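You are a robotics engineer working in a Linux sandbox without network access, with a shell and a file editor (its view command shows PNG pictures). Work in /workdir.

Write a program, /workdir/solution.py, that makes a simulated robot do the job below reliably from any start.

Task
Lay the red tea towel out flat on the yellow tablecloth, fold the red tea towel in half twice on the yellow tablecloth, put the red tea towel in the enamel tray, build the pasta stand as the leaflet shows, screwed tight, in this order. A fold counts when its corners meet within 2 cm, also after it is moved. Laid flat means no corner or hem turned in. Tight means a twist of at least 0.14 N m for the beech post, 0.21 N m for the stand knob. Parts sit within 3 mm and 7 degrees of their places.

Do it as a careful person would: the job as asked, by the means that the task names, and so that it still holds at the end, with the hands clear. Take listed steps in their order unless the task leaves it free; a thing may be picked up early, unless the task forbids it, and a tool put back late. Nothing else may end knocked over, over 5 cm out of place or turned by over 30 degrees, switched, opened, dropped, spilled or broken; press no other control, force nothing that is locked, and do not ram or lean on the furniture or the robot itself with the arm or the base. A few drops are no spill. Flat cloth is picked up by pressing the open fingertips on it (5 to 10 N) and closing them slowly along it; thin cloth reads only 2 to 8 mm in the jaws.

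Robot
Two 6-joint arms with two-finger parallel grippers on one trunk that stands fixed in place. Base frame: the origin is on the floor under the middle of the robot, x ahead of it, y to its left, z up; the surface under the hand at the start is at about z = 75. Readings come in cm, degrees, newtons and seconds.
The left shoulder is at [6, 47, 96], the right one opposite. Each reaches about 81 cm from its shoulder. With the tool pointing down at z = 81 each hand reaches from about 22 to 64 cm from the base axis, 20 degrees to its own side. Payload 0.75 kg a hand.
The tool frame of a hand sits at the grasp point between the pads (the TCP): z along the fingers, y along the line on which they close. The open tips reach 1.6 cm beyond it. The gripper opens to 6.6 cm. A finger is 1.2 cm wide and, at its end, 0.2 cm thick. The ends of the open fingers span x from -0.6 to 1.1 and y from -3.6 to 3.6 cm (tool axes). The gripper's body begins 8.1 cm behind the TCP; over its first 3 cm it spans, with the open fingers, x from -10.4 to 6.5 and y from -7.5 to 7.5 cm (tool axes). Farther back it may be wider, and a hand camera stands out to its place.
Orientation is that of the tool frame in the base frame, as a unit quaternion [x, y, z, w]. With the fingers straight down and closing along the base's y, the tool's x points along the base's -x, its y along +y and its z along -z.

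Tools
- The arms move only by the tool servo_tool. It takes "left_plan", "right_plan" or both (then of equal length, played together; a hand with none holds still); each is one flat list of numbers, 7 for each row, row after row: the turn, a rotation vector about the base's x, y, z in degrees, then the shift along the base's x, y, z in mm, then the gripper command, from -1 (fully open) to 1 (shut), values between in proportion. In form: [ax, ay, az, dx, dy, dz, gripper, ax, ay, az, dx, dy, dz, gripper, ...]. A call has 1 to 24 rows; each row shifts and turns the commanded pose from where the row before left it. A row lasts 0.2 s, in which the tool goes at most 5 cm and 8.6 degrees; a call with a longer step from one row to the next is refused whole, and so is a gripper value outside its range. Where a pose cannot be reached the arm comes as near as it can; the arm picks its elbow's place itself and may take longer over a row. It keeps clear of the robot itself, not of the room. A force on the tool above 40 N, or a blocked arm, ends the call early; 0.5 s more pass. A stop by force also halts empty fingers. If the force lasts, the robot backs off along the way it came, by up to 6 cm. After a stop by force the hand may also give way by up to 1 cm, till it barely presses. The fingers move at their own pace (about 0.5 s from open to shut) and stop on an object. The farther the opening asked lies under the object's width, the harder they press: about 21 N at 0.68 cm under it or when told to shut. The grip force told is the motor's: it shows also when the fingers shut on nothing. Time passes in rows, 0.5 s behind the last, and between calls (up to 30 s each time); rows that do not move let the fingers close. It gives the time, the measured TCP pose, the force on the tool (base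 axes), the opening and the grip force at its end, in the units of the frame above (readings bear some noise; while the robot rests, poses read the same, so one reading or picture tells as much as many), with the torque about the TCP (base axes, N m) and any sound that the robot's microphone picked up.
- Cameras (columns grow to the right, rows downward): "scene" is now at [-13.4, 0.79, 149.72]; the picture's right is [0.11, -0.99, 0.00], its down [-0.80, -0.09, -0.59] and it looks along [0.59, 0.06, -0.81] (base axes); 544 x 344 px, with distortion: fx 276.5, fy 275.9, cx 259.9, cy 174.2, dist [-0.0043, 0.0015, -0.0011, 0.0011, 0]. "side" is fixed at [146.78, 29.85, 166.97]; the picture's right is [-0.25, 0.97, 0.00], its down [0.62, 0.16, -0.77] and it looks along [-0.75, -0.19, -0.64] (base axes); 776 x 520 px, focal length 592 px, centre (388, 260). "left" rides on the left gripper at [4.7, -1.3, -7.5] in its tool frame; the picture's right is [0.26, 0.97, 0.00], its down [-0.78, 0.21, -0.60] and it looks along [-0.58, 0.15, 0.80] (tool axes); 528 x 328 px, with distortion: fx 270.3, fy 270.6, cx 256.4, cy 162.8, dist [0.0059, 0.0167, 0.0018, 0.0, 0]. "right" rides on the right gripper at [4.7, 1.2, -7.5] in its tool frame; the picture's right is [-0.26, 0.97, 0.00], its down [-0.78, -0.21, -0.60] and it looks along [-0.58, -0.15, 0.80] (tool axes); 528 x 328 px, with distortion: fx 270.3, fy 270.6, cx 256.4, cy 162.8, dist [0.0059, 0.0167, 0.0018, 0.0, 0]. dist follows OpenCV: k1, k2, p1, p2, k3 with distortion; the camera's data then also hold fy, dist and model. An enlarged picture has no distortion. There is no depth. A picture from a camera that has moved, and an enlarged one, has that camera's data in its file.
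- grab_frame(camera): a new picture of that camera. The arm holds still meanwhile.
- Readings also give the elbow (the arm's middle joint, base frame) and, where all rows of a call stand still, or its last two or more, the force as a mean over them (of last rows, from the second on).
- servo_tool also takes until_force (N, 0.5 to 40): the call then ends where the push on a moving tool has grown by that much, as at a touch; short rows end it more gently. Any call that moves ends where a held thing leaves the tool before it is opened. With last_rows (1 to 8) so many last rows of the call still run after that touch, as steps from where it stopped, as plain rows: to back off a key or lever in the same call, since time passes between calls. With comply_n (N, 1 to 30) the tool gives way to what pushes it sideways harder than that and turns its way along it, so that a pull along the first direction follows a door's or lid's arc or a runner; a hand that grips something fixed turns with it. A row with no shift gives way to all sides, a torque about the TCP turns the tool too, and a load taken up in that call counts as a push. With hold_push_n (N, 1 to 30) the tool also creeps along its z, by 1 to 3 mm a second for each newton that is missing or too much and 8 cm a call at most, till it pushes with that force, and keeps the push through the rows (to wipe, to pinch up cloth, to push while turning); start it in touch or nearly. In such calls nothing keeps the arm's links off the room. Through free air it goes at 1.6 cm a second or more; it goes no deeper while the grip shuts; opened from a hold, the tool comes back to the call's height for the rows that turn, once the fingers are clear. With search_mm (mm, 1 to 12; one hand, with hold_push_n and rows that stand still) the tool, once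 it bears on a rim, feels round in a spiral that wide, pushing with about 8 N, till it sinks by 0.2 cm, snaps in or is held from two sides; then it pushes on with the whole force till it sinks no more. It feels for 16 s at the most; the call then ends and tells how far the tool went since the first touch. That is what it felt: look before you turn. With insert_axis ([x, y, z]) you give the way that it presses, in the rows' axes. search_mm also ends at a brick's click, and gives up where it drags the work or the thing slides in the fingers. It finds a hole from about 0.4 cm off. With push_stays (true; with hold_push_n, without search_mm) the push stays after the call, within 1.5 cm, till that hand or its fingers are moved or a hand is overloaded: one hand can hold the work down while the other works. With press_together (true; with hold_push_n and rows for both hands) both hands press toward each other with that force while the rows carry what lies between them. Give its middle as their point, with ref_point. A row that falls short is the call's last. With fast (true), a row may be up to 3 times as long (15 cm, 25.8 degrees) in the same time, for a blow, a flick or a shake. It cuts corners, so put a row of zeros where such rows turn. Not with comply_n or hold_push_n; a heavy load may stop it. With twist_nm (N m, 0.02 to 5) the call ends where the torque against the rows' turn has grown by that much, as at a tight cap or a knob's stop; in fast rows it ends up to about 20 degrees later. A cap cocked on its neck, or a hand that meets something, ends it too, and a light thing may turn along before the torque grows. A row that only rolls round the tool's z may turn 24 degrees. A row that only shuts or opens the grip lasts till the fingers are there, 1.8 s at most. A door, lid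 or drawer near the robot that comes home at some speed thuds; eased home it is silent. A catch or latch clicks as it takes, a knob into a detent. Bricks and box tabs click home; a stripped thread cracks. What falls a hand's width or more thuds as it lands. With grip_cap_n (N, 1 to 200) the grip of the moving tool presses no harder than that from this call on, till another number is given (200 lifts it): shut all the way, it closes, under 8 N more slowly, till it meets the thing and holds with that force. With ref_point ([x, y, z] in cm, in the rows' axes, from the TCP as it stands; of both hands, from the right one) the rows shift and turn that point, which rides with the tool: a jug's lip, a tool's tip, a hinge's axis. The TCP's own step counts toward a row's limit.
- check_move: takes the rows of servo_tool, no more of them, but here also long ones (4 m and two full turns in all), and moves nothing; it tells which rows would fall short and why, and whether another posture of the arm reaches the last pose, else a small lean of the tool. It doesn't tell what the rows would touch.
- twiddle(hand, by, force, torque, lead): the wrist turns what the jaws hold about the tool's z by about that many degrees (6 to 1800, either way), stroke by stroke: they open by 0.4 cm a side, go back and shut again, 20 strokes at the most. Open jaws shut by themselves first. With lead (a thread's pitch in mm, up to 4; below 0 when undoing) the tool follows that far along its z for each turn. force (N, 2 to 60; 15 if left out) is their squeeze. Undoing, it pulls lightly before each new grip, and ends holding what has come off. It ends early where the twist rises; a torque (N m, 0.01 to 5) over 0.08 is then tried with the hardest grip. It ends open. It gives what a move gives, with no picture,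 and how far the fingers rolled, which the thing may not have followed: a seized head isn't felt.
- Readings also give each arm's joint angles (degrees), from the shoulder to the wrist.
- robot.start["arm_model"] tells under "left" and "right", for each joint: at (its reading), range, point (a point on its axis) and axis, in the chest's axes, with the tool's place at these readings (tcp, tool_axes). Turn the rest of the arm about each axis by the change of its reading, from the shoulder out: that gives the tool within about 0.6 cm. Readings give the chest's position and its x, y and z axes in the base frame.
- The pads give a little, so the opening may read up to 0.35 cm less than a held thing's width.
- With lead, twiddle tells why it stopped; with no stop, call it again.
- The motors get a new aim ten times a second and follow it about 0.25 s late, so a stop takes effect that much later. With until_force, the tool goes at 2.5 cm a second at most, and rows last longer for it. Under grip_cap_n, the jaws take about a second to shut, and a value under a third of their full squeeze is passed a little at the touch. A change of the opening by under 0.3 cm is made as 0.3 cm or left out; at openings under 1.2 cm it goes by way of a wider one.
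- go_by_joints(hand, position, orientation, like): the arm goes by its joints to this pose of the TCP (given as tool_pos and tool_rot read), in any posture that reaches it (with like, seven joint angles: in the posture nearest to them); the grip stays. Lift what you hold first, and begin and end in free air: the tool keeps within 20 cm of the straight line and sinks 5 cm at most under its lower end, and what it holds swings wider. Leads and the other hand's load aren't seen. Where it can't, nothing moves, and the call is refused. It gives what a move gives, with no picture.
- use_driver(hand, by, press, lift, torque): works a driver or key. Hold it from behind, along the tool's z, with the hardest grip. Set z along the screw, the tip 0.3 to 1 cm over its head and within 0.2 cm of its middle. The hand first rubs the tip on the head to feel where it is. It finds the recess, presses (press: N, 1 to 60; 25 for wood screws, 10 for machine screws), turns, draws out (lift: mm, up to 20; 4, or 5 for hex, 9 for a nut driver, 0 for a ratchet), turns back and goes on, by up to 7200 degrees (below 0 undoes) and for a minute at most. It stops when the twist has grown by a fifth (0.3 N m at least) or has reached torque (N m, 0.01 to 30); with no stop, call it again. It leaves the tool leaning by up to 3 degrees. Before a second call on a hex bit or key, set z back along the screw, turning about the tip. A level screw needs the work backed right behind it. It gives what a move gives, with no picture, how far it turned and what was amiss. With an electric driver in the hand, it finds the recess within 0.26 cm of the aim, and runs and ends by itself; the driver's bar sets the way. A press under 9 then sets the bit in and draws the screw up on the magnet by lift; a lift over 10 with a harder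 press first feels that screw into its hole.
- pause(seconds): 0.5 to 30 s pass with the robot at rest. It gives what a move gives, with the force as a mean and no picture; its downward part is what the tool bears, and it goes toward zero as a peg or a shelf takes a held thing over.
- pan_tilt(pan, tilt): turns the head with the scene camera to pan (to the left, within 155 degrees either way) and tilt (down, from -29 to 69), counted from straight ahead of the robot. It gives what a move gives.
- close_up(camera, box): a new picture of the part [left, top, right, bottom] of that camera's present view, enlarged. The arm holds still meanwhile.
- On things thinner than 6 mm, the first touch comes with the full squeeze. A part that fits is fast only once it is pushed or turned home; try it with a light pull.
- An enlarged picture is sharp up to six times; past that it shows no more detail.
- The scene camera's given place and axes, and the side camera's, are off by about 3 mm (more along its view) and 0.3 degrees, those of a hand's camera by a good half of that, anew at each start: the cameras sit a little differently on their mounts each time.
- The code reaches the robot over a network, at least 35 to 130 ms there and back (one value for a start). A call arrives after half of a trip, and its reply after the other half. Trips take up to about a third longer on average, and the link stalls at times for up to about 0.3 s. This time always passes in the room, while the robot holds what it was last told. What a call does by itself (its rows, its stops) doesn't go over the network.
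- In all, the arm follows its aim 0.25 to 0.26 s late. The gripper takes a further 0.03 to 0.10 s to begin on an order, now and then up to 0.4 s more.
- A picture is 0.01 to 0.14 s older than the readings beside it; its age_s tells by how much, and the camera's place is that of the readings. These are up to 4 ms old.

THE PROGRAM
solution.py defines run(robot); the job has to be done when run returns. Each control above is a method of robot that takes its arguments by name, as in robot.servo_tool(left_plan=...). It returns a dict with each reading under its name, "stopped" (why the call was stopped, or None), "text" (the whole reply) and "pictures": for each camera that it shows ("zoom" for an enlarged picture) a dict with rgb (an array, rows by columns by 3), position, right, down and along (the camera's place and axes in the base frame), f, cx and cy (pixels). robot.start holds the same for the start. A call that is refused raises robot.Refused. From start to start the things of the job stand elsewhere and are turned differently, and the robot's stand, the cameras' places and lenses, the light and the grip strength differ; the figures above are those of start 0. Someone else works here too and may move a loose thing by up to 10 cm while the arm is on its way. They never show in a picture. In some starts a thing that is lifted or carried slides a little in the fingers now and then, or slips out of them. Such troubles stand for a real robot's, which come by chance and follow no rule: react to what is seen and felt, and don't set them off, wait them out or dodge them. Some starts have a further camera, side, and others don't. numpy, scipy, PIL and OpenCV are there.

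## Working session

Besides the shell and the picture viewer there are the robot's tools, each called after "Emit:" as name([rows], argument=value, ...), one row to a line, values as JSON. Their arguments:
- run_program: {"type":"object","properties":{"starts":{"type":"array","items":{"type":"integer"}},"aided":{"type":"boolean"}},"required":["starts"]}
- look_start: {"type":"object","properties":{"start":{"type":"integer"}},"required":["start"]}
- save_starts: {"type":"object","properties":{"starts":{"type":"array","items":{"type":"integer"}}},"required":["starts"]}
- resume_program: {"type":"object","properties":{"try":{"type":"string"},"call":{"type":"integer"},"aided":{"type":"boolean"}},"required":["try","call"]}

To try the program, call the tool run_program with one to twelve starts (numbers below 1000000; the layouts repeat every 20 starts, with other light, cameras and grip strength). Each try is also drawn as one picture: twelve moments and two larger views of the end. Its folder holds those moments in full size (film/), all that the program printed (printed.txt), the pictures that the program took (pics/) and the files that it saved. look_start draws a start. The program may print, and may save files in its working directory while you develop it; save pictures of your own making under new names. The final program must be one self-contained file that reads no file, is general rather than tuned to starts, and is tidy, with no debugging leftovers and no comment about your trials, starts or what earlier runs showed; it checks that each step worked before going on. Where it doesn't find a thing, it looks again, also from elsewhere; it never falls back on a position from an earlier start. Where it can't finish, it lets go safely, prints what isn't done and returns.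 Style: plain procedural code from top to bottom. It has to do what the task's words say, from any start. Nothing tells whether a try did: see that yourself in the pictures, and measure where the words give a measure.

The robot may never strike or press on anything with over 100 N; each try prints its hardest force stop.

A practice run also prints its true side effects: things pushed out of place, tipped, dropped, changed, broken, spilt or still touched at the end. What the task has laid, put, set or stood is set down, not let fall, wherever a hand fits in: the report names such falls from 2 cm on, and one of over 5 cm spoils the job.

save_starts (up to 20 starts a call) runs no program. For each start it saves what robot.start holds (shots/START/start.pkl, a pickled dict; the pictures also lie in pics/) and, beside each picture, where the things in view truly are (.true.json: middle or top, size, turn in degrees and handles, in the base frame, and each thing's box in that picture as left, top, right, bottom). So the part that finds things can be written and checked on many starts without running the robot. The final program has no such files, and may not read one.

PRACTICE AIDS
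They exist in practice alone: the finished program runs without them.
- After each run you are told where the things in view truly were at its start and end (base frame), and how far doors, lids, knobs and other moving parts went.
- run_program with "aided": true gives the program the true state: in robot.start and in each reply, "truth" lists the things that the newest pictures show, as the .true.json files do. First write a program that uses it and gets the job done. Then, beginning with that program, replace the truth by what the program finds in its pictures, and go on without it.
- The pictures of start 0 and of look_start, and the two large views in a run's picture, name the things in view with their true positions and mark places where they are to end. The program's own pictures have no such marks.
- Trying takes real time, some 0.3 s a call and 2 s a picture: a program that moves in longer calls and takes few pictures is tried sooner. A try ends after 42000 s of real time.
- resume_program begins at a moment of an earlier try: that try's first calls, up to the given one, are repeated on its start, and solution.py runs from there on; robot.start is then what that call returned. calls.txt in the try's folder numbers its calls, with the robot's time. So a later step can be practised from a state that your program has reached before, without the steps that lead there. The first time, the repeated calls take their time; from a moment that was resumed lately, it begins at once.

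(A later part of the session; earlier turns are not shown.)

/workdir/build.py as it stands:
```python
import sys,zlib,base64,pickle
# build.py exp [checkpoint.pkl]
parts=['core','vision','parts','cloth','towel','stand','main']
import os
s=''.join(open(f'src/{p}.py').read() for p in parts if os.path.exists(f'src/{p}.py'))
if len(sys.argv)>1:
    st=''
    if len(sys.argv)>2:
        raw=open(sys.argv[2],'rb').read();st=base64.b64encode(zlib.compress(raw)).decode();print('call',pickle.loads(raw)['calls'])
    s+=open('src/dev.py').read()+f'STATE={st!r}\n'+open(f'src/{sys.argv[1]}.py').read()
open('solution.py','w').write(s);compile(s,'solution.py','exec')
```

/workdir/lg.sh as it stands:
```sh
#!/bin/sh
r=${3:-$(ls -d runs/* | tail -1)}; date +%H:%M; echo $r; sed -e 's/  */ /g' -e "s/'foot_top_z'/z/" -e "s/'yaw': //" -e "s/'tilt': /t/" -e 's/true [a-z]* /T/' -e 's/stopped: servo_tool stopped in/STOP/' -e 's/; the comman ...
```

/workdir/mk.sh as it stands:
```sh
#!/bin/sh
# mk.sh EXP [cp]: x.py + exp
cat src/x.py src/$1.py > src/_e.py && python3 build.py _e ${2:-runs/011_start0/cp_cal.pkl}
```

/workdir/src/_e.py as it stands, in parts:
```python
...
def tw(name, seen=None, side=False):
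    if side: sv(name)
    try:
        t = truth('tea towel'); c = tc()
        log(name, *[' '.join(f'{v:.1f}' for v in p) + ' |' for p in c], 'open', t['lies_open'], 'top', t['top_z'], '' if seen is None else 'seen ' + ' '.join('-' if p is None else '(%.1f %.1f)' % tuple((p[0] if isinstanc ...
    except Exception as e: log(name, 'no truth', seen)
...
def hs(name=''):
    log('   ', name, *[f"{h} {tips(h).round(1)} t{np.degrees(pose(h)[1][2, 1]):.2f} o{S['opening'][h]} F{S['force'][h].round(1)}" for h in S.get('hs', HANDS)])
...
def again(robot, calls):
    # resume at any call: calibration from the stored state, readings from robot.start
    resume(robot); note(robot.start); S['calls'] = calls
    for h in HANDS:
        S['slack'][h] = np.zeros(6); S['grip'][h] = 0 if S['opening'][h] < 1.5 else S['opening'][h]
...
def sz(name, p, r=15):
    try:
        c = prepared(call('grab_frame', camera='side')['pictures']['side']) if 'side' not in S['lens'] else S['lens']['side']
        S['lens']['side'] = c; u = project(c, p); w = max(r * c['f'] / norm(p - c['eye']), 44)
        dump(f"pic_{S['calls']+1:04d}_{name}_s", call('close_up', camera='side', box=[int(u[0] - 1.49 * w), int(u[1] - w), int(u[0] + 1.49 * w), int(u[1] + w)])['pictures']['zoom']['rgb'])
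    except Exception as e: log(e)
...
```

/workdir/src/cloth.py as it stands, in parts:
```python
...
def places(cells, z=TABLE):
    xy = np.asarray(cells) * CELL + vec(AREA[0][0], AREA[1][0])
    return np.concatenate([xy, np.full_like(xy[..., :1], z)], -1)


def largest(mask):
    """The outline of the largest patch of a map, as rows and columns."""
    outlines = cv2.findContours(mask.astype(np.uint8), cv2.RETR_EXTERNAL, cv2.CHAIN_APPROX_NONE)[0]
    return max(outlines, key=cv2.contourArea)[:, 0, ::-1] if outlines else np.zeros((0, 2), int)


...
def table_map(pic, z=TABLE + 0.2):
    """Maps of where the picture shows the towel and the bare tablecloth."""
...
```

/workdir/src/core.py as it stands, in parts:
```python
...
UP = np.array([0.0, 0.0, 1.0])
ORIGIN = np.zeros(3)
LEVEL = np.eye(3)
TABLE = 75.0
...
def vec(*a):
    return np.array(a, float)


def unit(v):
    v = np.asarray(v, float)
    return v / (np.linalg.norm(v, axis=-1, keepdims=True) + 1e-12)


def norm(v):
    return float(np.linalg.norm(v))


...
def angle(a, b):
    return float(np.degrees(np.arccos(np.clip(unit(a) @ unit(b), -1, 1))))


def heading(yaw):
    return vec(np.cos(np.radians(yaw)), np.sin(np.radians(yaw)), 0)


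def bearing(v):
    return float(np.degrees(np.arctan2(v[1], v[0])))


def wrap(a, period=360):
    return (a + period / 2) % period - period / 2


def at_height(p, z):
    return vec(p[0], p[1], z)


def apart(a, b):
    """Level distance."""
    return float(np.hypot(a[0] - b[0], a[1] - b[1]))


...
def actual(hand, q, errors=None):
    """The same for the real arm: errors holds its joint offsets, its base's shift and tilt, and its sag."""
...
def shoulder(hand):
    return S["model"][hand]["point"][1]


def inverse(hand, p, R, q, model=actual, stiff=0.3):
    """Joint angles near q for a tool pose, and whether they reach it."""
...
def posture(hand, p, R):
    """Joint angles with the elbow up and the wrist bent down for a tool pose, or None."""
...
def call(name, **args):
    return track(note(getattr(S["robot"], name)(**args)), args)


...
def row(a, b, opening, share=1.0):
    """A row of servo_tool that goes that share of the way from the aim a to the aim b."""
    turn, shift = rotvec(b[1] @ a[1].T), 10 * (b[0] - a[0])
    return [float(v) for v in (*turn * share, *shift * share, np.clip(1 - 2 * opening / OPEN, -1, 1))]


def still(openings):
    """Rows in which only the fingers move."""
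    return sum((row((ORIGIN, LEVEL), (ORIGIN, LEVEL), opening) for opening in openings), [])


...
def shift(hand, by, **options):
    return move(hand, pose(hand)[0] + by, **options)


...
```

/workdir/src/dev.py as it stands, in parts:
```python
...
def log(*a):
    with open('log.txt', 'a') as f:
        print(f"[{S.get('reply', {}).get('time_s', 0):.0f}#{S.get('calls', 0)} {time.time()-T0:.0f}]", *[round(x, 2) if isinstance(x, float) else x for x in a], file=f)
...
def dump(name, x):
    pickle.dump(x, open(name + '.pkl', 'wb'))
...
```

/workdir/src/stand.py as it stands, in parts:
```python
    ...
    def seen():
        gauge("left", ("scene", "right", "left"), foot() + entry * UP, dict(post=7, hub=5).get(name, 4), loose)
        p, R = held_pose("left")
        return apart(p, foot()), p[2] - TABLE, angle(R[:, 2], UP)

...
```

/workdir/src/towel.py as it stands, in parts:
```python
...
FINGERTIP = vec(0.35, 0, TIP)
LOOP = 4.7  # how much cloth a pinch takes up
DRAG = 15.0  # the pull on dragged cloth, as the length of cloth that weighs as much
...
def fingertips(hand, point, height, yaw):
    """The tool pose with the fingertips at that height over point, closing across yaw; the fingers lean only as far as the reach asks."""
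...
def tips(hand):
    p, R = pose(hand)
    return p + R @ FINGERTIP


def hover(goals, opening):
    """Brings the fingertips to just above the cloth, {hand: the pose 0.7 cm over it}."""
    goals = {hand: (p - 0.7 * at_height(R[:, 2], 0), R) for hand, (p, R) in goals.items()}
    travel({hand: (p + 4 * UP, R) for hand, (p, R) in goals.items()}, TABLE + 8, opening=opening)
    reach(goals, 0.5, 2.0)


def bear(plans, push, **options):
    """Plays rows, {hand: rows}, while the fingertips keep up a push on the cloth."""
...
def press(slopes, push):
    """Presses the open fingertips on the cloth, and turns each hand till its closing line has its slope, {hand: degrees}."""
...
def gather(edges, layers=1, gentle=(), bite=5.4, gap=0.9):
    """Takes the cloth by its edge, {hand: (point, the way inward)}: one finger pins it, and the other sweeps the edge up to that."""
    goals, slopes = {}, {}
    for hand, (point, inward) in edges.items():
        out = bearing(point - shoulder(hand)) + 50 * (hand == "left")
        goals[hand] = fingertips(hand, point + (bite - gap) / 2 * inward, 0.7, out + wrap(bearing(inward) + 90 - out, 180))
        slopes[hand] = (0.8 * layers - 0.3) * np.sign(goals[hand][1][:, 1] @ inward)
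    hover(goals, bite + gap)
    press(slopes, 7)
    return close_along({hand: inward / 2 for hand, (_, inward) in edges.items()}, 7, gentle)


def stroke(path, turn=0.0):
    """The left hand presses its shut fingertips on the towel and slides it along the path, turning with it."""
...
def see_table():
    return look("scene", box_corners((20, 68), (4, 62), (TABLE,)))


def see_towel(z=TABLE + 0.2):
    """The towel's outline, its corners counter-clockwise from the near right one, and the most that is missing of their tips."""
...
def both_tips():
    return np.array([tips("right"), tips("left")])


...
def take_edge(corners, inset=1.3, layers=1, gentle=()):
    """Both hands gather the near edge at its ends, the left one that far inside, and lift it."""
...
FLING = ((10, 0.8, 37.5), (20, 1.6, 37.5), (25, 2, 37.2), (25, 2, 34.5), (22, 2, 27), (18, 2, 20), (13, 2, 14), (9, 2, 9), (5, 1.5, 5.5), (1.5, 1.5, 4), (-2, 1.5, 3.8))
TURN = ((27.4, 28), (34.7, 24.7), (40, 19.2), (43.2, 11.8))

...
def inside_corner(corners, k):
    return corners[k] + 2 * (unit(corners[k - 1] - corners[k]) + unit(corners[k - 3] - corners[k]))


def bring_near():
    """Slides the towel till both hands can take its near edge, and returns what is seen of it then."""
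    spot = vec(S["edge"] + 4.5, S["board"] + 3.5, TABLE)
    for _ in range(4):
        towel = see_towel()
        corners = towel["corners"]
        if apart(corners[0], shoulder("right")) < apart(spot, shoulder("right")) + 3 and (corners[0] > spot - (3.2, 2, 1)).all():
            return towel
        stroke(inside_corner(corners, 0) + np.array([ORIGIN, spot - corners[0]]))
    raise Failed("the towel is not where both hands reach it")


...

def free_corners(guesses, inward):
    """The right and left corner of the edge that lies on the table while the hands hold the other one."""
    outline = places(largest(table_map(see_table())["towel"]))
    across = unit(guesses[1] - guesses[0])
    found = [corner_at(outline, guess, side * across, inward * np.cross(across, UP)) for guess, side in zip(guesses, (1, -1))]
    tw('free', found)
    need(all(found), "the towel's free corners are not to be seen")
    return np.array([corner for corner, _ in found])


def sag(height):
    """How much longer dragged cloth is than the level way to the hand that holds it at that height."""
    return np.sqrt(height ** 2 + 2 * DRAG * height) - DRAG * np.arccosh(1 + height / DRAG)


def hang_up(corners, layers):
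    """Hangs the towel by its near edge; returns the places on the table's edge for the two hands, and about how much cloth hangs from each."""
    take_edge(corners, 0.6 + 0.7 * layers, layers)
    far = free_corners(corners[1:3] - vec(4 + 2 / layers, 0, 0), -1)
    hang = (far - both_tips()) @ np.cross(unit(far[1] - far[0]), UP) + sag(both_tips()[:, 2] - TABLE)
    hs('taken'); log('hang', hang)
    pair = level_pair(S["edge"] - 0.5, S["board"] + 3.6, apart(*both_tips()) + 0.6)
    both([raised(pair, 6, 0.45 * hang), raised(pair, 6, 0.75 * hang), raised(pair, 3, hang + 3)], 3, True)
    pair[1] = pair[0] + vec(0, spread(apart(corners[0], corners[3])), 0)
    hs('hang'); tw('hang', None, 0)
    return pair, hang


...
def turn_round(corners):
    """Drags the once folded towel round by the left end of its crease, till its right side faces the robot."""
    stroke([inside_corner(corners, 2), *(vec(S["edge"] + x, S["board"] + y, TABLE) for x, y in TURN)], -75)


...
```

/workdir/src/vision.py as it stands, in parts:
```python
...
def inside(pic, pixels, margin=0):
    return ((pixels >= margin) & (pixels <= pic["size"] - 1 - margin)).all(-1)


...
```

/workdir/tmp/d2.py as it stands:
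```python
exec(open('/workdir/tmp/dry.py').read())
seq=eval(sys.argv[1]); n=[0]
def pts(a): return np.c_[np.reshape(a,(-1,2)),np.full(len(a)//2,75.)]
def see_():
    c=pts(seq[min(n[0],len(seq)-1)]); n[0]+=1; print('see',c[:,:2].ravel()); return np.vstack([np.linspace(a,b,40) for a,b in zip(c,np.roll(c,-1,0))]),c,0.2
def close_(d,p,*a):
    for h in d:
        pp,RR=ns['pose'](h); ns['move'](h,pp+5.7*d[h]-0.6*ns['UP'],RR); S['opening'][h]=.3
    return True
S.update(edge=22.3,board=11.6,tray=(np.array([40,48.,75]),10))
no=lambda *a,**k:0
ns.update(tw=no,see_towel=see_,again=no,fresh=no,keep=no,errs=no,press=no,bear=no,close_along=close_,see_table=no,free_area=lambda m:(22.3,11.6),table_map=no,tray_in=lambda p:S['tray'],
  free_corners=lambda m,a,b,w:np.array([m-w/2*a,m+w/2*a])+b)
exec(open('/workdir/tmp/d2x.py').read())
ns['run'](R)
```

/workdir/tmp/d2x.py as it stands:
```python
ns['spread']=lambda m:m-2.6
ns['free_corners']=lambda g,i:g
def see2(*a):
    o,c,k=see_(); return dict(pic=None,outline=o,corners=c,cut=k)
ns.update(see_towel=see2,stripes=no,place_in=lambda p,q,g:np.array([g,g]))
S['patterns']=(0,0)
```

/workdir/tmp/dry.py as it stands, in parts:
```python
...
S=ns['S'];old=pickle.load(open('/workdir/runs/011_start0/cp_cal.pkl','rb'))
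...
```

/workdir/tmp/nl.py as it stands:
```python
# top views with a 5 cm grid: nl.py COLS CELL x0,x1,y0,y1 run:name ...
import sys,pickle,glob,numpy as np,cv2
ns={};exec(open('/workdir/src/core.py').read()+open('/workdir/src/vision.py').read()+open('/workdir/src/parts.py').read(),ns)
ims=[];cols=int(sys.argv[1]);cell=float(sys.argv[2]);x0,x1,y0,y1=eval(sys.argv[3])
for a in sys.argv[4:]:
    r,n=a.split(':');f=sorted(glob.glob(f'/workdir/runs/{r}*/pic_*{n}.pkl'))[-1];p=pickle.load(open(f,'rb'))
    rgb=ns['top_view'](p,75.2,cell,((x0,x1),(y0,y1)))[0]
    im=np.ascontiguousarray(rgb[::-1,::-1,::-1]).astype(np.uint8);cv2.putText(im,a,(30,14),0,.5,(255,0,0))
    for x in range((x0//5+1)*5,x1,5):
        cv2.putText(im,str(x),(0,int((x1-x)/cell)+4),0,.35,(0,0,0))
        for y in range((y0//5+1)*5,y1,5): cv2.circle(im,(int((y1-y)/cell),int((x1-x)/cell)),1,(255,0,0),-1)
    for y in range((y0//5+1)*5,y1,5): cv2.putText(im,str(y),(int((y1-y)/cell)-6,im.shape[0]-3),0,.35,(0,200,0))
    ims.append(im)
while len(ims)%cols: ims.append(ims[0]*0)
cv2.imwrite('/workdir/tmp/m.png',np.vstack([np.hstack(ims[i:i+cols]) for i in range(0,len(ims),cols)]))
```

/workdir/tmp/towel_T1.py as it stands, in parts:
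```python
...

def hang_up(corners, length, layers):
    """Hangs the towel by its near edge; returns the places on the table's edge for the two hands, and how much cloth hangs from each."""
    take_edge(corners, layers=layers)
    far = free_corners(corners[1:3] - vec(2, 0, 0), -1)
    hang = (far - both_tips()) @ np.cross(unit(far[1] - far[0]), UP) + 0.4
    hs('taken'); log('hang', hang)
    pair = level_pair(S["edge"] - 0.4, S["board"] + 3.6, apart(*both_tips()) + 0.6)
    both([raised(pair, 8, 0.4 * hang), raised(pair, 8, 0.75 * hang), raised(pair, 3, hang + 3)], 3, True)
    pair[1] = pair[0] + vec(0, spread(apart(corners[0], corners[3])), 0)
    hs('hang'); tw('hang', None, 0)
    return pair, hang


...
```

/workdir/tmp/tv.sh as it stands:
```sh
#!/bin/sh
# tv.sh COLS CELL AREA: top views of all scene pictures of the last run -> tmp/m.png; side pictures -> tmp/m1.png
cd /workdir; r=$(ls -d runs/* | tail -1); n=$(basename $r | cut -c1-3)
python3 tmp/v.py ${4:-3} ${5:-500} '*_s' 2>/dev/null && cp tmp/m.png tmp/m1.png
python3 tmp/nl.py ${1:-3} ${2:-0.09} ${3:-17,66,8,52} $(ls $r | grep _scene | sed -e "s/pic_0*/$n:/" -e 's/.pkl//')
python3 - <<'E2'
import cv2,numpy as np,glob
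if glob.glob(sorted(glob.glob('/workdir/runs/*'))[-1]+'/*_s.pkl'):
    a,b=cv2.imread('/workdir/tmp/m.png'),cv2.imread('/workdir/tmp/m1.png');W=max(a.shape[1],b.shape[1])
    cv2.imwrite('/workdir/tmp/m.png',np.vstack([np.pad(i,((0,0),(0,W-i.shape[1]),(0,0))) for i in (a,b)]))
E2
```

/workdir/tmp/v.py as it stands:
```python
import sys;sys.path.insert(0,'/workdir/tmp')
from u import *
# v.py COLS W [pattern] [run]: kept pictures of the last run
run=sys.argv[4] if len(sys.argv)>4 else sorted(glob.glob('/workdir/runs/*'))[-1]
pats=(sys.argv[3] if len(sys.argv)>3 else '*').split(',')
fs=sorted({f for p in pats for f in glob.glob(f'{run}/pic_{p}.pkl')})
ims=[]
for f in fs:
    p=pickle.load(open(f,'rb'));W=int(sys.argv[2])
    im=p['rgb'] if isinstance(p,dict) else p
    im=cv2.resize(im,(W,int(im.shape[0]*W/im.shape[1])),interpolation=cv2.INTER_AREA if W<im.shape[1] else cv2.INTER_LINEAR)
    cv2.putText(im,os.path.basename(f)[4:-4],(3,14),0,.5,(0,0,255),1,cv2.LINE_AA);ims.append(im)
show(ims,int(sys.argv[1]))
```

```bash
cd /workdir && ./lg.sh 'exact\| bear\|spread\|stroked\|checkp' 200; tmp/tv.sh 6 0.16 17,72,8,46 4 370
```

```text
15:23
runs/064_start0
145#87 22.5 11.7 (array([40.1, 55.5, 75.]), np.float64(0.0))
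156#94 seen 26.6 14.7 75.1 | 27.4 13.9 75.1 | 25.5 40.8 75.1 | 25.3 42.0 75.8 | open 0.53 top 77.0 seen (27.4 14.2) (46.2 14.8) (44.6 42.6) (25.6 42.0)
172#101 STOP row 8 (left hand): the force on the tool passed its limit at 48 N (the readings are from after the stop)
179#106 seen 32.2 27.9 75.1 | 32.0 26.9 75.1 | 53.1 44.6 75.1 | 53.9 45.8 75.6 | open 0.54 top 77.0 seen (44.4 13.4) (65.4 31.0) (54.0 45.6) (32.2 27.0)
196#114 seen 22.7 32.4 75.1 | 22.0 31.6 75.1 | 49.1 38.0 75.1 | 50.1 38.6 75.5 | open 0.53 top 76.7 seen (26.6 14.6) (53.4 20.6) (50.0 38.4) (22.2 31.4)
196#114 ERR turned 01:1.0(0.7,0.7) 32:1.2(1.0,0.6)
212#124 pinched left [26.6 30.9 75.1] t1.24 o0.97 F[-7.6 2.4 11.4] right [30. 17.3 75.6] t-1.34 o0.36 F[-7.6 -12.1 10.]
217#128 free 22.0 33.4 82.0 | 22.6 32.5 80.9 | 44.3 38.0 75.1 | 44.3 39.0 75.4 | open 0.43 top 84.0 seen - -
  File "solution.py", line 1455, in fold
    pair, hang = hang_up(corners, layers)
                 ~~~~~~~^^^^^^^^^^^^^^^^^
  File "solution.py", line 1412, in hang_up
    far = free_corners(corners[1:3] - vec(4 + 2 / layers, 0, 0), -1)
```

View /workdir/tmp/m.png

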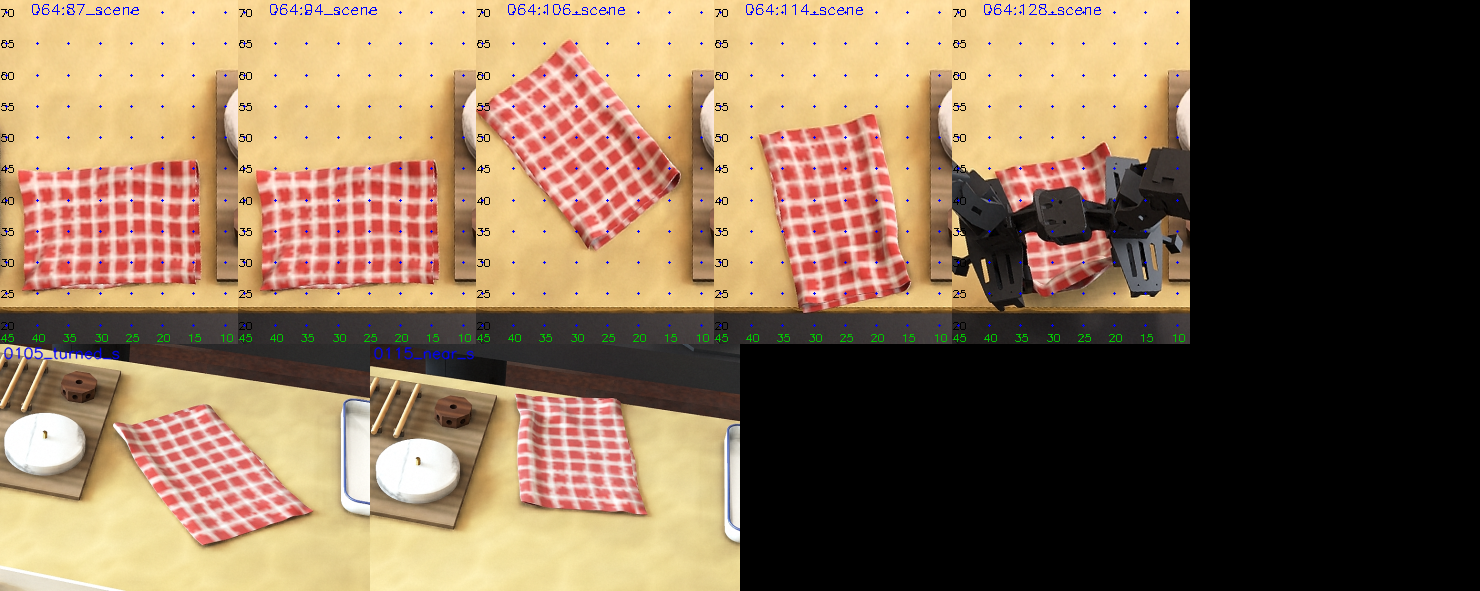

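```bash
cd /workdir && ./lg.sh zzz 130 | sed -n '5,16p'; sed -n '99,103p' runs/064_start0/calls.txt | cut -c1-900
```

```text
162#97 bear left [42.7 40.8 75.2] t-0.41 o0.0 F[0.1 -0.4 6.] right [26.1 -12. 92.9] t-0.48 o4.97 F[3.1 5.4 -0.8]
165#98 stroked left [49.9 39.7 75.3] t-0.57 o0.0 F[-7.6 0.2 7.5] right [26.1 -12. 92.9] t-0.48 o4.97 F[2.8 6.4 -0.4]
167#99 stroked left [57.7 36.6 75.4] t-0.20 o0.0 F[-9.3 2.5 7.8] right [26.1 -12. 92.9] t-0.48 o4.97 F[3.2 5.7 -0.9]
170#100 stroked left [63. 30.9 75.5] t-0.20 o0.0 F[-10.8 4.5 6.1] right [26.1 -12. 92.9] t-0.48 o4.97 F[3.2 6. -0.3]
172#101 STOP row 8 (left hand): the force on the tool passed its limit at 48 N (the readings are from after the stop)
172#101 stroked left [64.7 27.5 75.3] t-0.84 o0.0 F[4.5 0.2 4.9] right [26.1 -12. 92.9] t-0.33 o4.97 F[-0.2 -0.2 -0.8]
174#102 stroked left [66. 23.5 75.5] t0.09 o0.0 F[-9.6 2.3 1.7] right [26.1 -12. 92.9] t-0.31 o4.97 F[-0.6 0.2 -0.1]
179#106 seen 32.2 27.9 75.1 | 32.0 26.9 75.1 | 53.1 44.6 75.1 | 53.9 45.8 75.6 | open 0.54 top 77.0 seen (44.4 13.4) (65.4 31.0) (
186#109 bear left [43.4 15.7 75.5] t0.03 o0.0 F[-0.9 1.4 4.5] right [26.1 -12. 92.9] t-0.31 o4.97 F[-0.6 -0.3 0.]
190#110 stroked left [28.3 17.4 75.1] t-0.24 o0.0 F[5.7 -5.2 6.3] right [26.1 -12. 92.9] t-0.31 o4.97 F[-0.4 -0.4 0.1]
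191#111 stroked left [27.4 17.4 75.1] t-0.46 o0.0 F[4.3 -3.6 0.9] right [26.1 -12. 92.9] t-0.31 o4.97 F[-0.7 -0.9 -0.2]
196#114 seen 22.7 32.4 75.1 | 22.0 31.6 75.1 | 49.1 38.0 75.1 | 50.1 38.6 75.5 | open 0.53 top 76.7 seen (26.6 14.6) (53.4 20.6) (
99 167.2 s servo_tool
100 169.8 s servo_tool
101 171.9 s servo_tool
102 173.5 s servo_tool
103 174.7 s servo_tool
```

```bash
cd /workdir; python3 - <<'EOF'
s=open('src/towel.py').read()
s=s.replace("TURN = ((27.4, 28), (34.7, 24.7), (40, 19.2), (43.2, 11.8))","TURN = ((27.4, 28), (33.5, 25.3), (37.3, 21), (37.5, 16))")
s=s.replace("for x, y in TURN)], -75)","for x, y in TURN)], -60)")
s=s.replace('''        out = bearing(point - shoulder(hand)) + 50 * (hand == "left")
        goals[hand] = fingertips(hand, point + (bite - gap) / 2 * inward, 0.7, out + wrap(bearing(inward) + 90 - out, 180))
''','''        goals[hand] = fingertips(hand, point + (bite - gap) / 2 * inward, 0.7, bearing(inward) + 90)
''')
a=s.index('def free_corners(');b=s.index('def sag(')
s=s[:a]+s[b:]
s=s.replace('''def hang_up(corners, layers):
    """Hangs the towel by its near edge; returns the places on the table's edge for the two hands, and about how much cloth hangs from each."""
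    take_edge(corners, 0.6 + 0.7 * layers, layers)
    far = free_corners(corners[1:3] - vec(4 + 2 / layers, 0, 0), -1)
    hang = (far - both_tips()) @ np.cross(unit(far[1] - far[0]), UP) + sag(both_tips()[:, 2] - TABLE)
    hs('taken'); log('hang', hang)
''','''def trailing(length):
    """How much cloth trails from each hand; a hand holds its edge about two thirds of a loop inside."""
    outline, held = places(largest(table_map(see_table())["towel"])), both_tips()
    v = unit(at_height(held[1] - held[0], 0))
    ahead, aside = (outline - held.mean(0)) @ np.cross(v, UP), (outline - held.mean(0)) @ v
    hang = vec(*(ahead[abs(aside - side * apart(*held) / 3) < 1.5].max(initial=0) for side in (-1, 1))) + sag(held[:, 2] - TABLE)
    hs('taken'); tw('taken'); log('hang', hang)
    return np.where(abs(length - hang - HELD) < 2, hang, length - HELD)


def hang_up(corners, length, layers):
    """Hangs the towel by its near edge; returns the places on the table's edge for the two hands, and about how much cloth hangs from each."""
    take_edge(corners, 0.6 + 0.7 * layers, layers)
    hang = trailing(length)
''').replace('''"""How much cloth trails from each hand; a hand holds its edge about two thirds of a loop inside."""''','''"""How much cloth trails from each hand, as far as its end is to be seen."""''')
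s=s.replace("hang_up(corners, layers)\n    S[","hang_up(corners, length, layers)\n    S[")
s=s.replace("LOOP = 4.7  # how much cloth a pinch takes up","HELD = 3.9  # how much of the cloth a gathered edge takes up")
s=s.replace('''    spot = vec(S["edge"] + 4.5, S["board"] + 3.5, TABLE)
    for _ in range(4):
        towel = see_towel()
        corners = towel["corners"]
        if apart(corners[0], shoulder("right")) < apart(spot, shoulder("right")) + 3 and (corners[0] > spot - (3.2, 2, 1)).all():
            return towel
''','''    for _ in range(4):
        towel = see_towel()
        corners = towel["corners"]
        spot = vec(S["edge"] + 4.5 + np.clip(corners[0, 0] - corners[3, 0], 0, 3), S["board"] + 3.5, TABLE)
        if apart(corners[0], shoulder("right")) < apart(spot, shoulder("right")) + 3 and corners[0, 0] > S["edge"] + 1.3 and corners[0, 1] > S["board"] + 1.5:
            return towel
''')
open('src/towel.py','w').write(s)
EOF
grep -n LOOP src/*.py; echo "ns['trailing']=lambda l:np.array([l-3.9]*2)" >> tmp/d2x.py; ./mk.sh e25 tmp/cp.pkl && python3 tmp/d2.py "[(27.4,14.2,46.2,14.8,44.6,42.8,25.6,42),(41.5,15,68.5,22.3,63.6,40.5,37,33),(29.5,15.2,56,23,50,41,24,33),(21.8,14.6,31.5,14.6,31.5,33.4,21.8,33)]" 2>&1 | tail -33 | grep -v travel | cut -c1-200
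```

```text
call 85
move_tray left 12 maxstep 3.0 lo [-34.  20. 108.   2.  35. -36.] hi [-18.  28. 124.   2.  43. -11.] [39.7 69.4 76.7]
see [27.4 14.2 46.2 14.8 44.6 42.8 25.6 42. ]
stroke left 9 maxstep 2.0 lo [ 9. 25. 98.  3. 38. 12.] hi [  9.  34. 116.   3.  47.  27.] [49.7 39.6 75.7]
stroke left 9 maxstep 3.0 lo [ 9. 34. 78.  3. 47. -1.] hi [11. 44. 98.  3. 57. 12.] [55.8 36.9 75.7]
stroke left 8 maxstep 3.0 lo [ 11.  44.  59.   3.  57. -12.] hi [15. 54. 78.  3. 66. -1.] [59.6 32.6 75.7]
stroke left 7 maxstep 2.0 lo [ 15.  54.  55.   3.  66. -23.] hi [ 20.  56.  59.   3.  67. -12.] [59.8 27.6 75.7]
see [41.5 15.  68.5 22.3 63.6 40.5 37.  33. ]
stroke left 15 maxstep 2.0 lo [39. 27. 89.  3. 40. -2.] hi [ 50.  39. 112.   3.  52.   8.] [31.2 17.6 75.7]
see [29.5 15.2 56.  23.  50.  41.  24.  33. ]
Traceback (most recent call last):
  File "/workdir/tmp/d2.py", line 15, in <module>
    ns['run'](R)
    ~~~~~~~~~^^^
  File "s", line 2177, in run
  File "s", line 1452, in fold
  File "s", line 1410, in hang_up
  File "s", line 1299, in take_edge
  File "s", line 1212, in gather
  File "/workdir/tmp/d2.py", line 8, in close_
    pp,RR=ns['pose'](h); ns['move'](h,pp+5.7*d[h]-0.6*ns['UP'],RR); S['opening'][h]=.3
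                         ~~~~~~~~~~^^^^^^^^^^^^^^^^^^^^^^^^^^^^^^^
  File "s", line 295, in move
  File "s", line 290, in straight
  File "s", line 272, in lines
Failed: the right arm does not reach [34.0, 16.0, 76.0]
```

```bash
cd /workdir && python3 - <<'EOF'
s=open('src/towel.py').read()
s=s.replace('''spot = vec(S["edge"] + 4.5 + np.clip(corners[0, 0] - corners[3, 0], 0, 3), S["board"] + 3.5, TABLE)''','''spot = vec(S["edge"] + 4.5, S["board"] + 3.2, TABLE)''')
open('src/towel.py','w').write(s)
EOF
./mk.sh e25 tmp/cp.pkl && python3 tmp/d2.py "[(27.4,14.2,46.2,14.8,44.6,42.8,25.6,42),(41.5,15,68.5,22.3,63.6,40.5,37,33),(27,14.8,53.5,22.6,48,41,22,33),(21.8,14.6,31.5,14.6,31.5,33.4,21.8,33)]" 2>&1 | tail -22 | grep -v travel | cut -c1-200
```

```text
call 85
stroke left 18 maxstep 2.0 lo [39. 25. 89.  3. 38. -2.] hi [ 53.  39. 115.   3.  52.  12.] [28.2 17.3 75.7]
see [27.  14.8 53.5 22.6 48.  41.  22.  33. ]
Traceback (most recent call last):
  File "/workdir/tmp/d2.py", line 15, in <module>
    ns['run'](R)
    ~~~~~~~~~^^^
  File "s", line 2177, in run
  File "s", line 1452, in fold
  File "s", line 1410, in hang_up
  File "s", line 1299, in take_edge
  File "s", line 1212, in gather
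  File "/workdir/tmp/d2.py", line 8, in close_
    pp,RR=ns['pose'](h); ns['move'](h,pp+5.7*d[h]-0.6*ns['UP'],RR); S['opening'][h]=.3
                         ~~~~~~~~~~^^^^^^^^^^^^^^^^^^^^^^^^^^^^^^^
  File "s", line 295, in move
  File "s", line 290, in straight
  File "s", line 272, in lines
Failed: the right arm does not reach [32.0, 16.0, 77.0]
```

```bash
cd /workdir && cat > tmp/g1.py <<'EOF'
exec(open('/workdir/tmp/dry.py').read())
globals().update({k:v for k,v in ns.items() if k not in('R',)})
for sk in (0,13,17,22):
  for c in ((27,14.8),(30,15)):
    u=heading(sk);pt=vec(*c,75)+1.3*heading(sk+90)+2.25*u
    p,Rr=fingertips('right',pt,.7,sk+90);q=posture('right',p,Rr)
    q2,ok=inverse('right',p+2.85*u-.6*UP,Rr,q)
    print(sk,c,'lean',round(angle(Rr[:,2],-UP)),q.round(0),q2.round(0),ok,round(norm(p+2.85*u-.6*UP-20*Rr[:,2]-shoulder('right')),1),round(norm(actual('right',q2)[0]-p-2.85*u+.6*UP),2))
print(S['model']['right']['range'])
EOF
python3 tmp/g1.py
```

```text
0 (27, 14.8) lean 32 [ 65.  60.  52.  21.  40. -38.] [ 63.  65.  45.  21.  44. -40.] True 58.2 0.0
0 (30, 15) lean 36 [ 62.  62.  50.  27.  39. -45.] [ 60.  67.  41.  27.  43. -46.] False 58.7 0.24
13 (27, 14.8) lean 38 [ 63.  62.  51.  37.  43. -64.] [ 60.  67.  39.  35.  48. -61.] False 59.0 2.1
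13 (30, 15) lean 46 [ 59.  64.  51.  52.  41. -78.] [ 57.  67.  38.  48.  46. -74.] False 59.3 4.92
17 (27, 14.8) lean 40 [ 62.  63.  50.  42.  45. -70.] [ 60.  67.  36.  39.  51. -67.] False 59.5 4.29
17 (30, 15) lean 50 [ 57.  66.  49.  59.  44. -87.] [ 55.  67.  37.  54.  49. -82.] False 59.7 7.26
22 (27, 14.8) lean 46 [ 60.  65.  50.  53.  47. -84.] [ 58.  67.  36.  49.  52. -79.] False 59.7 6.31Traceback (most recent call last):
  File "/workdir/tmp/g1.py", line 7, in <module>
    q2,ok=inverse('right',p+2.85*u-.6*UP,Rr,q)
          ~~~~~~~^^^^^^^^^^^^^^^^^^^^^^^^^^^^^
  File "s", line 140, in inverse
  File "s", line 124, in actual
IndexError: too many indices for array: array is 0-dimensional, but 1 were indexed
```

```bash
cd /workdir && python3 - <<'EOF'
s=open('src/towel.py').read()
s=s.replace('''        stroke(inside_corner(corners, 0) + np.array([ORIGIN, spot - corners[0]]))
''','''        stroke(inside_corner(corners, 0) + np.array([ORIGIN, spot - corners[0]]), np.clip(bearing(corners[1] - corners[0]), -35, 35) * -1)
''').replace("np.clip(bearing(corners[1] - corners[0]), -35, 35) * -1","-np.clip(bearing(corners[1] - corners[0]), -35, 35)")
open('src/towel.py','w').write(s)
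EOF
./mk.sh e25 tmp/cp.pkl && python3 tmp/d2.py "[(27.4,14.2,46.2,14.8,44.6,42.8,25.6,42),(41.5,15,68.5,22.3,63.6,40.5,37,33),(27,14.8,54.5,17,53,36,25.5,33.5),(21.8,14.6,31.5,14.6,31.5,33.4,21.8,33)]" 2>&1 | tail -22 | grep -v travel | cut -c1-200
```

```text
call 85
stroke left 18 maxstep 2.0 lo [39. 25. 89.  3. 38.  4.] hi [ 54.  39. 115.   3.  51.   5.] [28.2 17.3 75.7]
see [27.  14.8 54.5 17.  53.  36.  25.5 33.5]
both right 12 maxstep 8.0 lo [ 62.  58.  42.   1.  45. -45.] hi [ 73.  66.  47.  24.  57. -22.] [25.  16.1 81. ]
both left 12 maxstep 2.0 lo [ 31.  -4. 135.   3.  27. 122.] hi [ 40.  16. 145.   3.  37. 132.] [23.7 31.9 81. ]
both right 11 maxstep 2.0 lo [ 70.  38.  44.   1.  57. -22.] hi [ 73.  58.  46.   1.  64. -18.] [ 24.8  15.2 101.8]
both left 11 maxstep 5.0 lo [ 35. -23. 118.   3.  37. 122.] hi [ 40.  -4. 145.   3.  84. 132.] [ 24.8  31.6 101.8]
both right 13 maxstep 2.0 lo [ 73.  38.  44.   1.  64. -18.] hi [ 77.  49.  45.   1.  69. -14.] [19.7 15.2 89.8]
both left 13 maxstep 3.0 lo [ 38. -30. 118.   3.  60. 126.] hi [ 49. -23. 142.   3.  85. 136.] [19.7 31.4 89.8]
both right 16 maxstep 3.0 lo [ 63.  49.  44.   1.  45. -27.] hi [ 77.  59.  46.   1.  69. -14.] [36.7 15.2 80.9]
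both left 16 maxstep 3.0 lo [ 27. -23. 122.   3.  43. 114.] hi [ 49.  13. 142.   3.  60. 136.] [36.7 31.4 80.9]
both right 16 maxstep 2.0 lo [ 62.  56.  44.   1.  40. -29.] hi [ 75.  59.  47.   1.  60. -16.] [22.1 15.2 78.2]
both left 16 maxstep 3.0 lo [ 25.   0. 117.   3.  29. 112.] hi [ 44.  16. 148.   3.  46. 131.] [22.1 31.4 78.2]
see [21.8 14.6 31.5 14.6 31.5 33.4 21.8 33. ]
stroke left 9 maxstep 2.0 lo [ 37.  20. 112.   3.  34. -10.] hi [ 44.  27. 125.   3.  40.  -3.] [37.2 24.  75.7]
see [21.8 14.6 31.5 14.6 31.5 33.4 21.8 33. ]
```

Emit:
resume_program(try="062_start0", call=86, aided=true)

```text
start 0: the program ran to its end; ended at 258 s after 68 calls; force stops 0; side effects: towel tray was pushed out of place; picture: runs/065_start0/film.png
truly, at the start (base frame, cm): red tea towel middle [46.5, 27.4, 76.0], its own corners [[29.7, 34.5, 75.1], [28.4, 21.3, 75.1], [63.8, 21.8, 75.1], [61.5, 36.3, 75.1]], 51% lying open; yellow tablecloth top [58.6, 16.1, 75.0], turned -90.0 degrees; towel tray top [39.6, 48.6, 75.4], turned -75.0 degrees; marble foot middle [50.1, 3.1, 77.6], turned -90.0 degrees; walnut hub middle [34.6, 5.1, 77.0], turned -90.0 degrees; brass washer middle [49.1, -12.9, 76.9], turned -90.0 degrees; drying rod middle [36.1, -2.4, 77.1], turned -90.0 degrees; drying rod middle [36.1, -6.2, 77.1], turned -90.0 degrees; drying rod middle [36.1, -10.0, 77.1], turned -90.0 degrees; drying rod middle [36.1, -13.8, 77.1], turned -90.0 degrees; drying rod middle [36.1, -17.6, 77.1], turned -90.0 degrees; drying rod middle [36.1, -21.4, 77.1], turned -90.0 degrees; drying rod middle [36.1, -25.2, 77.1], turned -90.0 degrees; drying rod middle [36.1, -29.0, 77.1], turned -90.0 degrees; beech post middle [55.6, -17.8, 77.7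], turned 0.0 degrees; stand knob middle [49.1, -20.9, 77.4], turned -90.0 degrees
truly, at the end (base frame, cm): red tea towel middle [31.1, 21.7, 75.7], its own corners [[27.0, 35.9, 75.4], [30.0, 36.7, 75.1], [29.3, 18.3, 75.3], [21.0, 17.3, 70.3]], 36% lying open; yellow tablecloth top [58.6, 16.1, 75.0], turned -90.0 degrees; towel tray top [39.9, 59.2, 75.4], turned -90.0 degrees; marble foot middle [50.1, 3.1, 77.6], turned -90.0 degrees; walnut hub middle [34.6, 5.1, 77.0], turned -90.0 degrees; brass washer middle [49.1, -12.9, 76.9], turned -90.0 degrees; drying rod middle [36.1, -2.4, 77.1], turned -90.0 degrees; drying rod middle [36.1, -6.2, 77.1], turned -90.0 degrees; drying rod middle [36.1, -10.0, 77.1], turned -90.0 degrees; drying rod middle [36.1, -13.8, 77.1], turned -90.0 degrees; drying rod middle [36.1, -17.6, 77.1], turned -90.0 degrees; drying rod middle [36.1, -21.4, 77.1], turned -90.0 degrees; drying rod middle [36.1, -25.2, 77.1], turned -90.0 degrees; drying rod middle [36.1, -29.0, 77.1], turned -90.0 degrees; beech post middle [55.6, -17.8, 77.7], turned 0.0 degrees; stand knob middle [49.1, -20.9, 77.4], turned -90.0 degrees
```

```bash
cd /workdir && ./lg.sh 'exact\| bear\|spread\|stroked\|checkp' 200; rm -f runs/065*/pic_0087* runs/065*/pic_009?_scene*; tmp/tv.sh 6 0.15 17,66,8,44 4 370
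```

```text
15:36
runs/065_start0
145#87 22.5 11.7 (array([40.1, 55.5, 75.]), np.float64(0.0))
156#94 seen 26.6 14.7 75.1 | 27.4 13.9 75.1 | 25.5 40.8 75.1 | 25.3 42.0 75.8 | open 0.53 top 77.0 seen (27.4 14.2) (46.2 14.8) (44.6 42.6) (25.6 42.0)
176#105 seen 30.5 26.6 75.1 | 30.3 25.4 75.1 | 52.3 42.5 75.1 | 52.9 43.6 75.5 | open 0.53 top 77.0 seen (42.6 12.0) (62.8 27.8) (53.0 43.4) (30.4 25.4)
193#113 seen 25.7 33.4 75.1 | 25.1 33.0 75.1 | 52.7 34.4 75.1 | 53.6 34.9 75.5 | open 0.53 top 76.2 seen (26.4 15.2) (53.2 16.2) (53.6 34.8) (25.6 33.0)
193#113 ERR turned 01:0.7(0.6,0.3) 32:1.1(0.9,0.5)
206#120 pinched left [29.3 31.1 75.1] t-0.77 o1.22 F[-7.1 1.5 11.8] right [30.1 17.7 75.6] t-1.19 o0.43 F[-7.4 -11.6 9.9]
210#123 taken left [22.8 31.2 80.8] t0.54 o1.22 F[1.3 0. 1.7] right [23.7 17.6 80.6] t-7.90 o0.4 F[2.1 3.1 -2.4]
210#123 taken 22.1 33.5 82.0 | 21.9 32.9 81.7 | 45.5 33.6 75.1 | 46.2 34.0 75.6 | open 0.45 top 82.8 
210#123 hang [23.71 24.98]
220#129 hang left [24.6 33. 103.1] t0.36 o1.22 F[2.9 -10.2 1.1] right [24.9 15.2 101.7] t-8.64 o0.25 F[3.1 14.3 2.3]
220#129 hang 24.2 35.5 104.2 | 23.6 15.8 86.6 | 28.6 18.4 75.1 | 24.0 35.2 79.4 | open 0.12 top 104.7 
230#134 bands [np.float64(8.4), np.float64(8.3), np.float64(7.6), np.float64(7.0), np.float64(6.9)] guess 8.23
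230#134 drawn left [37.9 33.2 81.4] t0.12 o1.22 F[-1.2 -3.7 -5.5] right [36.7 15.4 81.1] t-11.35 o0.25 F[-6.1 -9.1 0.6]
230#134 drawn 37.5 35.6 82.5 | 22.8 16.9 75.5 | 18.6 13.7 64.3 | 20.9 34.6 69.6 | open 0.39 top 83.4 
230#134 over [7.4 5.9] hang [23.83 23.71]
231#136 bands [np.float64(4.5), np.float64(5.6), np.float64(4.9), np.float64(4.3), np.float64(4.4)] guess 5.85
231#136 drawn left [39. 33.3 81.3] t-0.09 o1.22 F[-4.9 -0.8 0.8] right [39.3 15.4 81.3] t-15.97 o0.25 F[1.2 5.6 3.]
231#136 drawn 38.3 35.5 82.4 | 25.6 16.9 75.3 | 21.6 12.9 67.6 | 19.9 34.1 72.6 | open 0.44 top 83.6 
231#136 over [3.5 3.4] hang [22.57 22.17]
237#139 over left [25.1 33.3 78.1] t0.49 o1.22 F[1.2 -5.1 2.] right [24.8 15.2 78.] t-4.89 o0.25 F[-0.1 2.3 -1.]
237#140 over 24.6 35.8 79.3 | 25.1 17.2 75.4 | 21.3 12.9 67.3 | 20.2 34.1 72.4 | open 0.32 top 80.1 
244#145 seen 21.6 35.9 74.7 | 25.1 17.2 75.3 | 21.2 13.2 67.3 | 20.1 34.1 72.4 | open 0.32 top 79.0 seen (22.0 9.0) (32.8 14.0) (34.0 34.0) (21.8 35.4)
258#153 seen 30.4 37.0 75.1 | 29.7 18.6 75.3 | 21.4 17.6 70.3 | 27.4 36.1 75.4 | open 0.36 top 78.9 seen (23.2 10.8) (37.0 13.8) (42.4 33.2) (27.6 35.8)
258#153 ERR fold2 01:18.4(0.7,18.4) 32:20.2(6.0,18.6) 03:3.1(3.0,0.8) 12:9.7(8.3,1.0) 02:21.9(9.0,19.4) 13:17.7(2.3,-17.6)
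```

View /workdir/tmp/m.png

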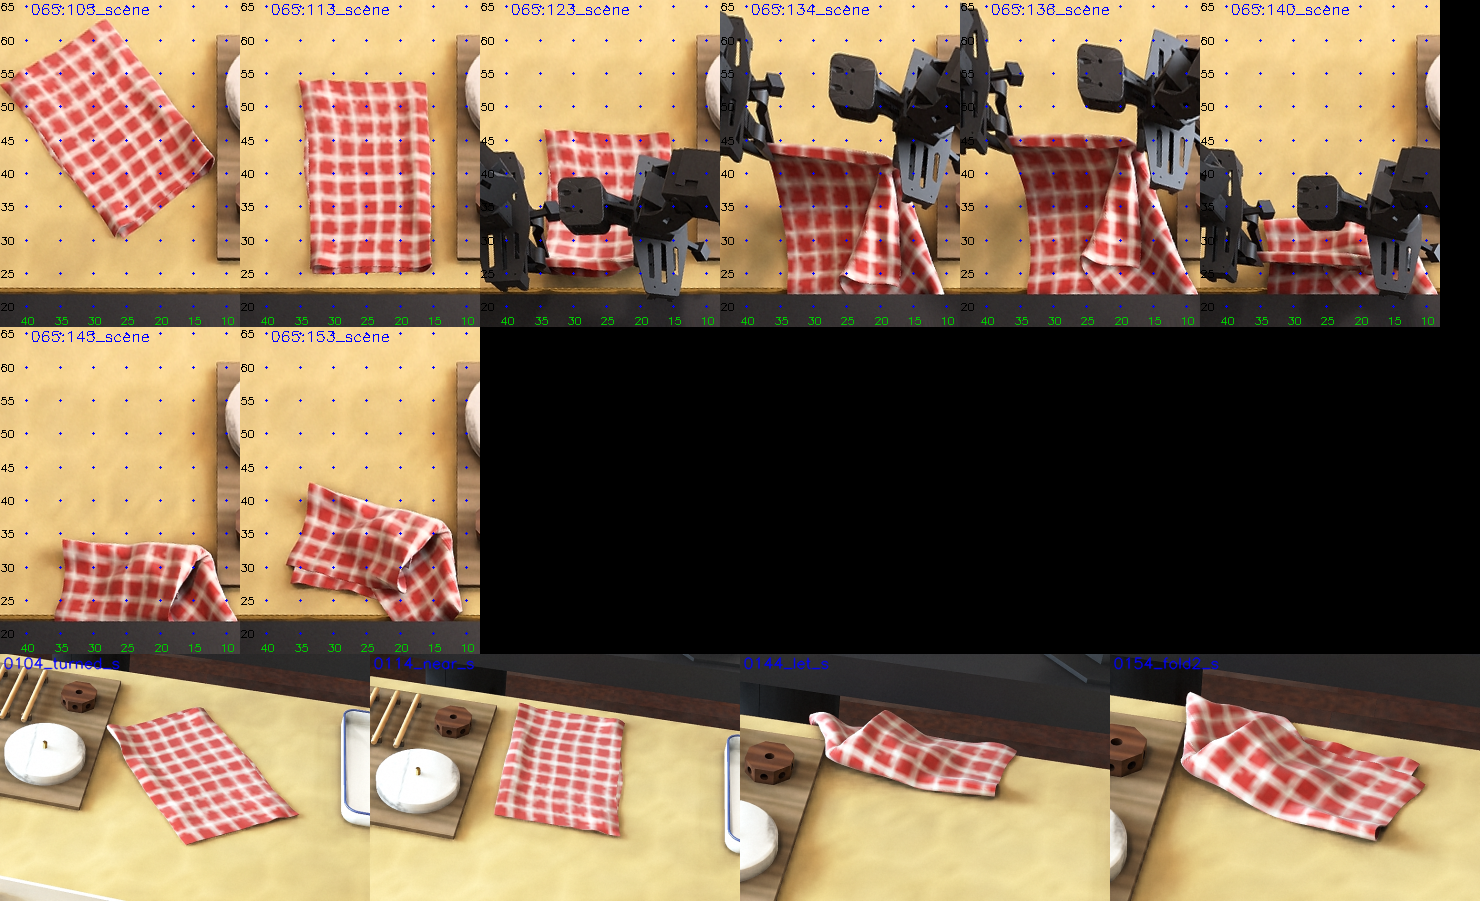

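```bash
cd /workdir; grep checkp runs/065*/log.txt | head -3; cat > src/e26.py <<'EOF'

def lc(name):
    dump(f"pic_{S['calls']+1:04d}_{name}_s", call('close_up', camera='left', box=[130, 90, 420, 270])['pictures']['zoom']['rgb'])
    log(name, 'grasp', S['reply'].get('left_grasp_force'), S['opening'])
def run(robot):
    again(robot, 114)
    c = see_towel()['corners']
    v = unit(c[3] - c[0]); u = np.cross(v, UP)
    edges = dict(left=(c[3] - 2.0 * v, u))
    p, R = fingertips('left', edges['left'][0] + 2.25 * u, 0.7, bearing(u) + 90)
    hover({'left': (p, R)}, 6.3); press({'left': 1.3 * np.sign(R[:, 1] @ u)}, 7); hs('pressed'); lc('pressed')
    for a, b in ((6.3, 4.5), (4.5, 2.7), (2.7, 0)):
        os = np.linspace(a, b, 4)
        bear({'left': sum((row((ORIGIN, LEVEL), ((x - max(y, 0.6)) * u / 2, LEVEL), y) for x, y in zip(os, os[1:])), []) + still([b])}, 7, push_stays=True)
        lc(f'o{b}'); tw('c')
    S['grip']['left'] = 0
    shift('left', vec(-0.5, 0, 1.5), step=1.2); lc('up1.5')
    shift('left', vec(-2, 0, 4), step=1.2); lc('up6'); tw('up'); hs(); sz('up6', tips('left'), 6)
EOF
./mk.sh e26 runs/065_start0/cp_turned.pkl
```

```text
[193#114 209] checkpoint turned
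[220#129 376] checkpoint hang
[231#136 457] checkpoint half
call 114
```

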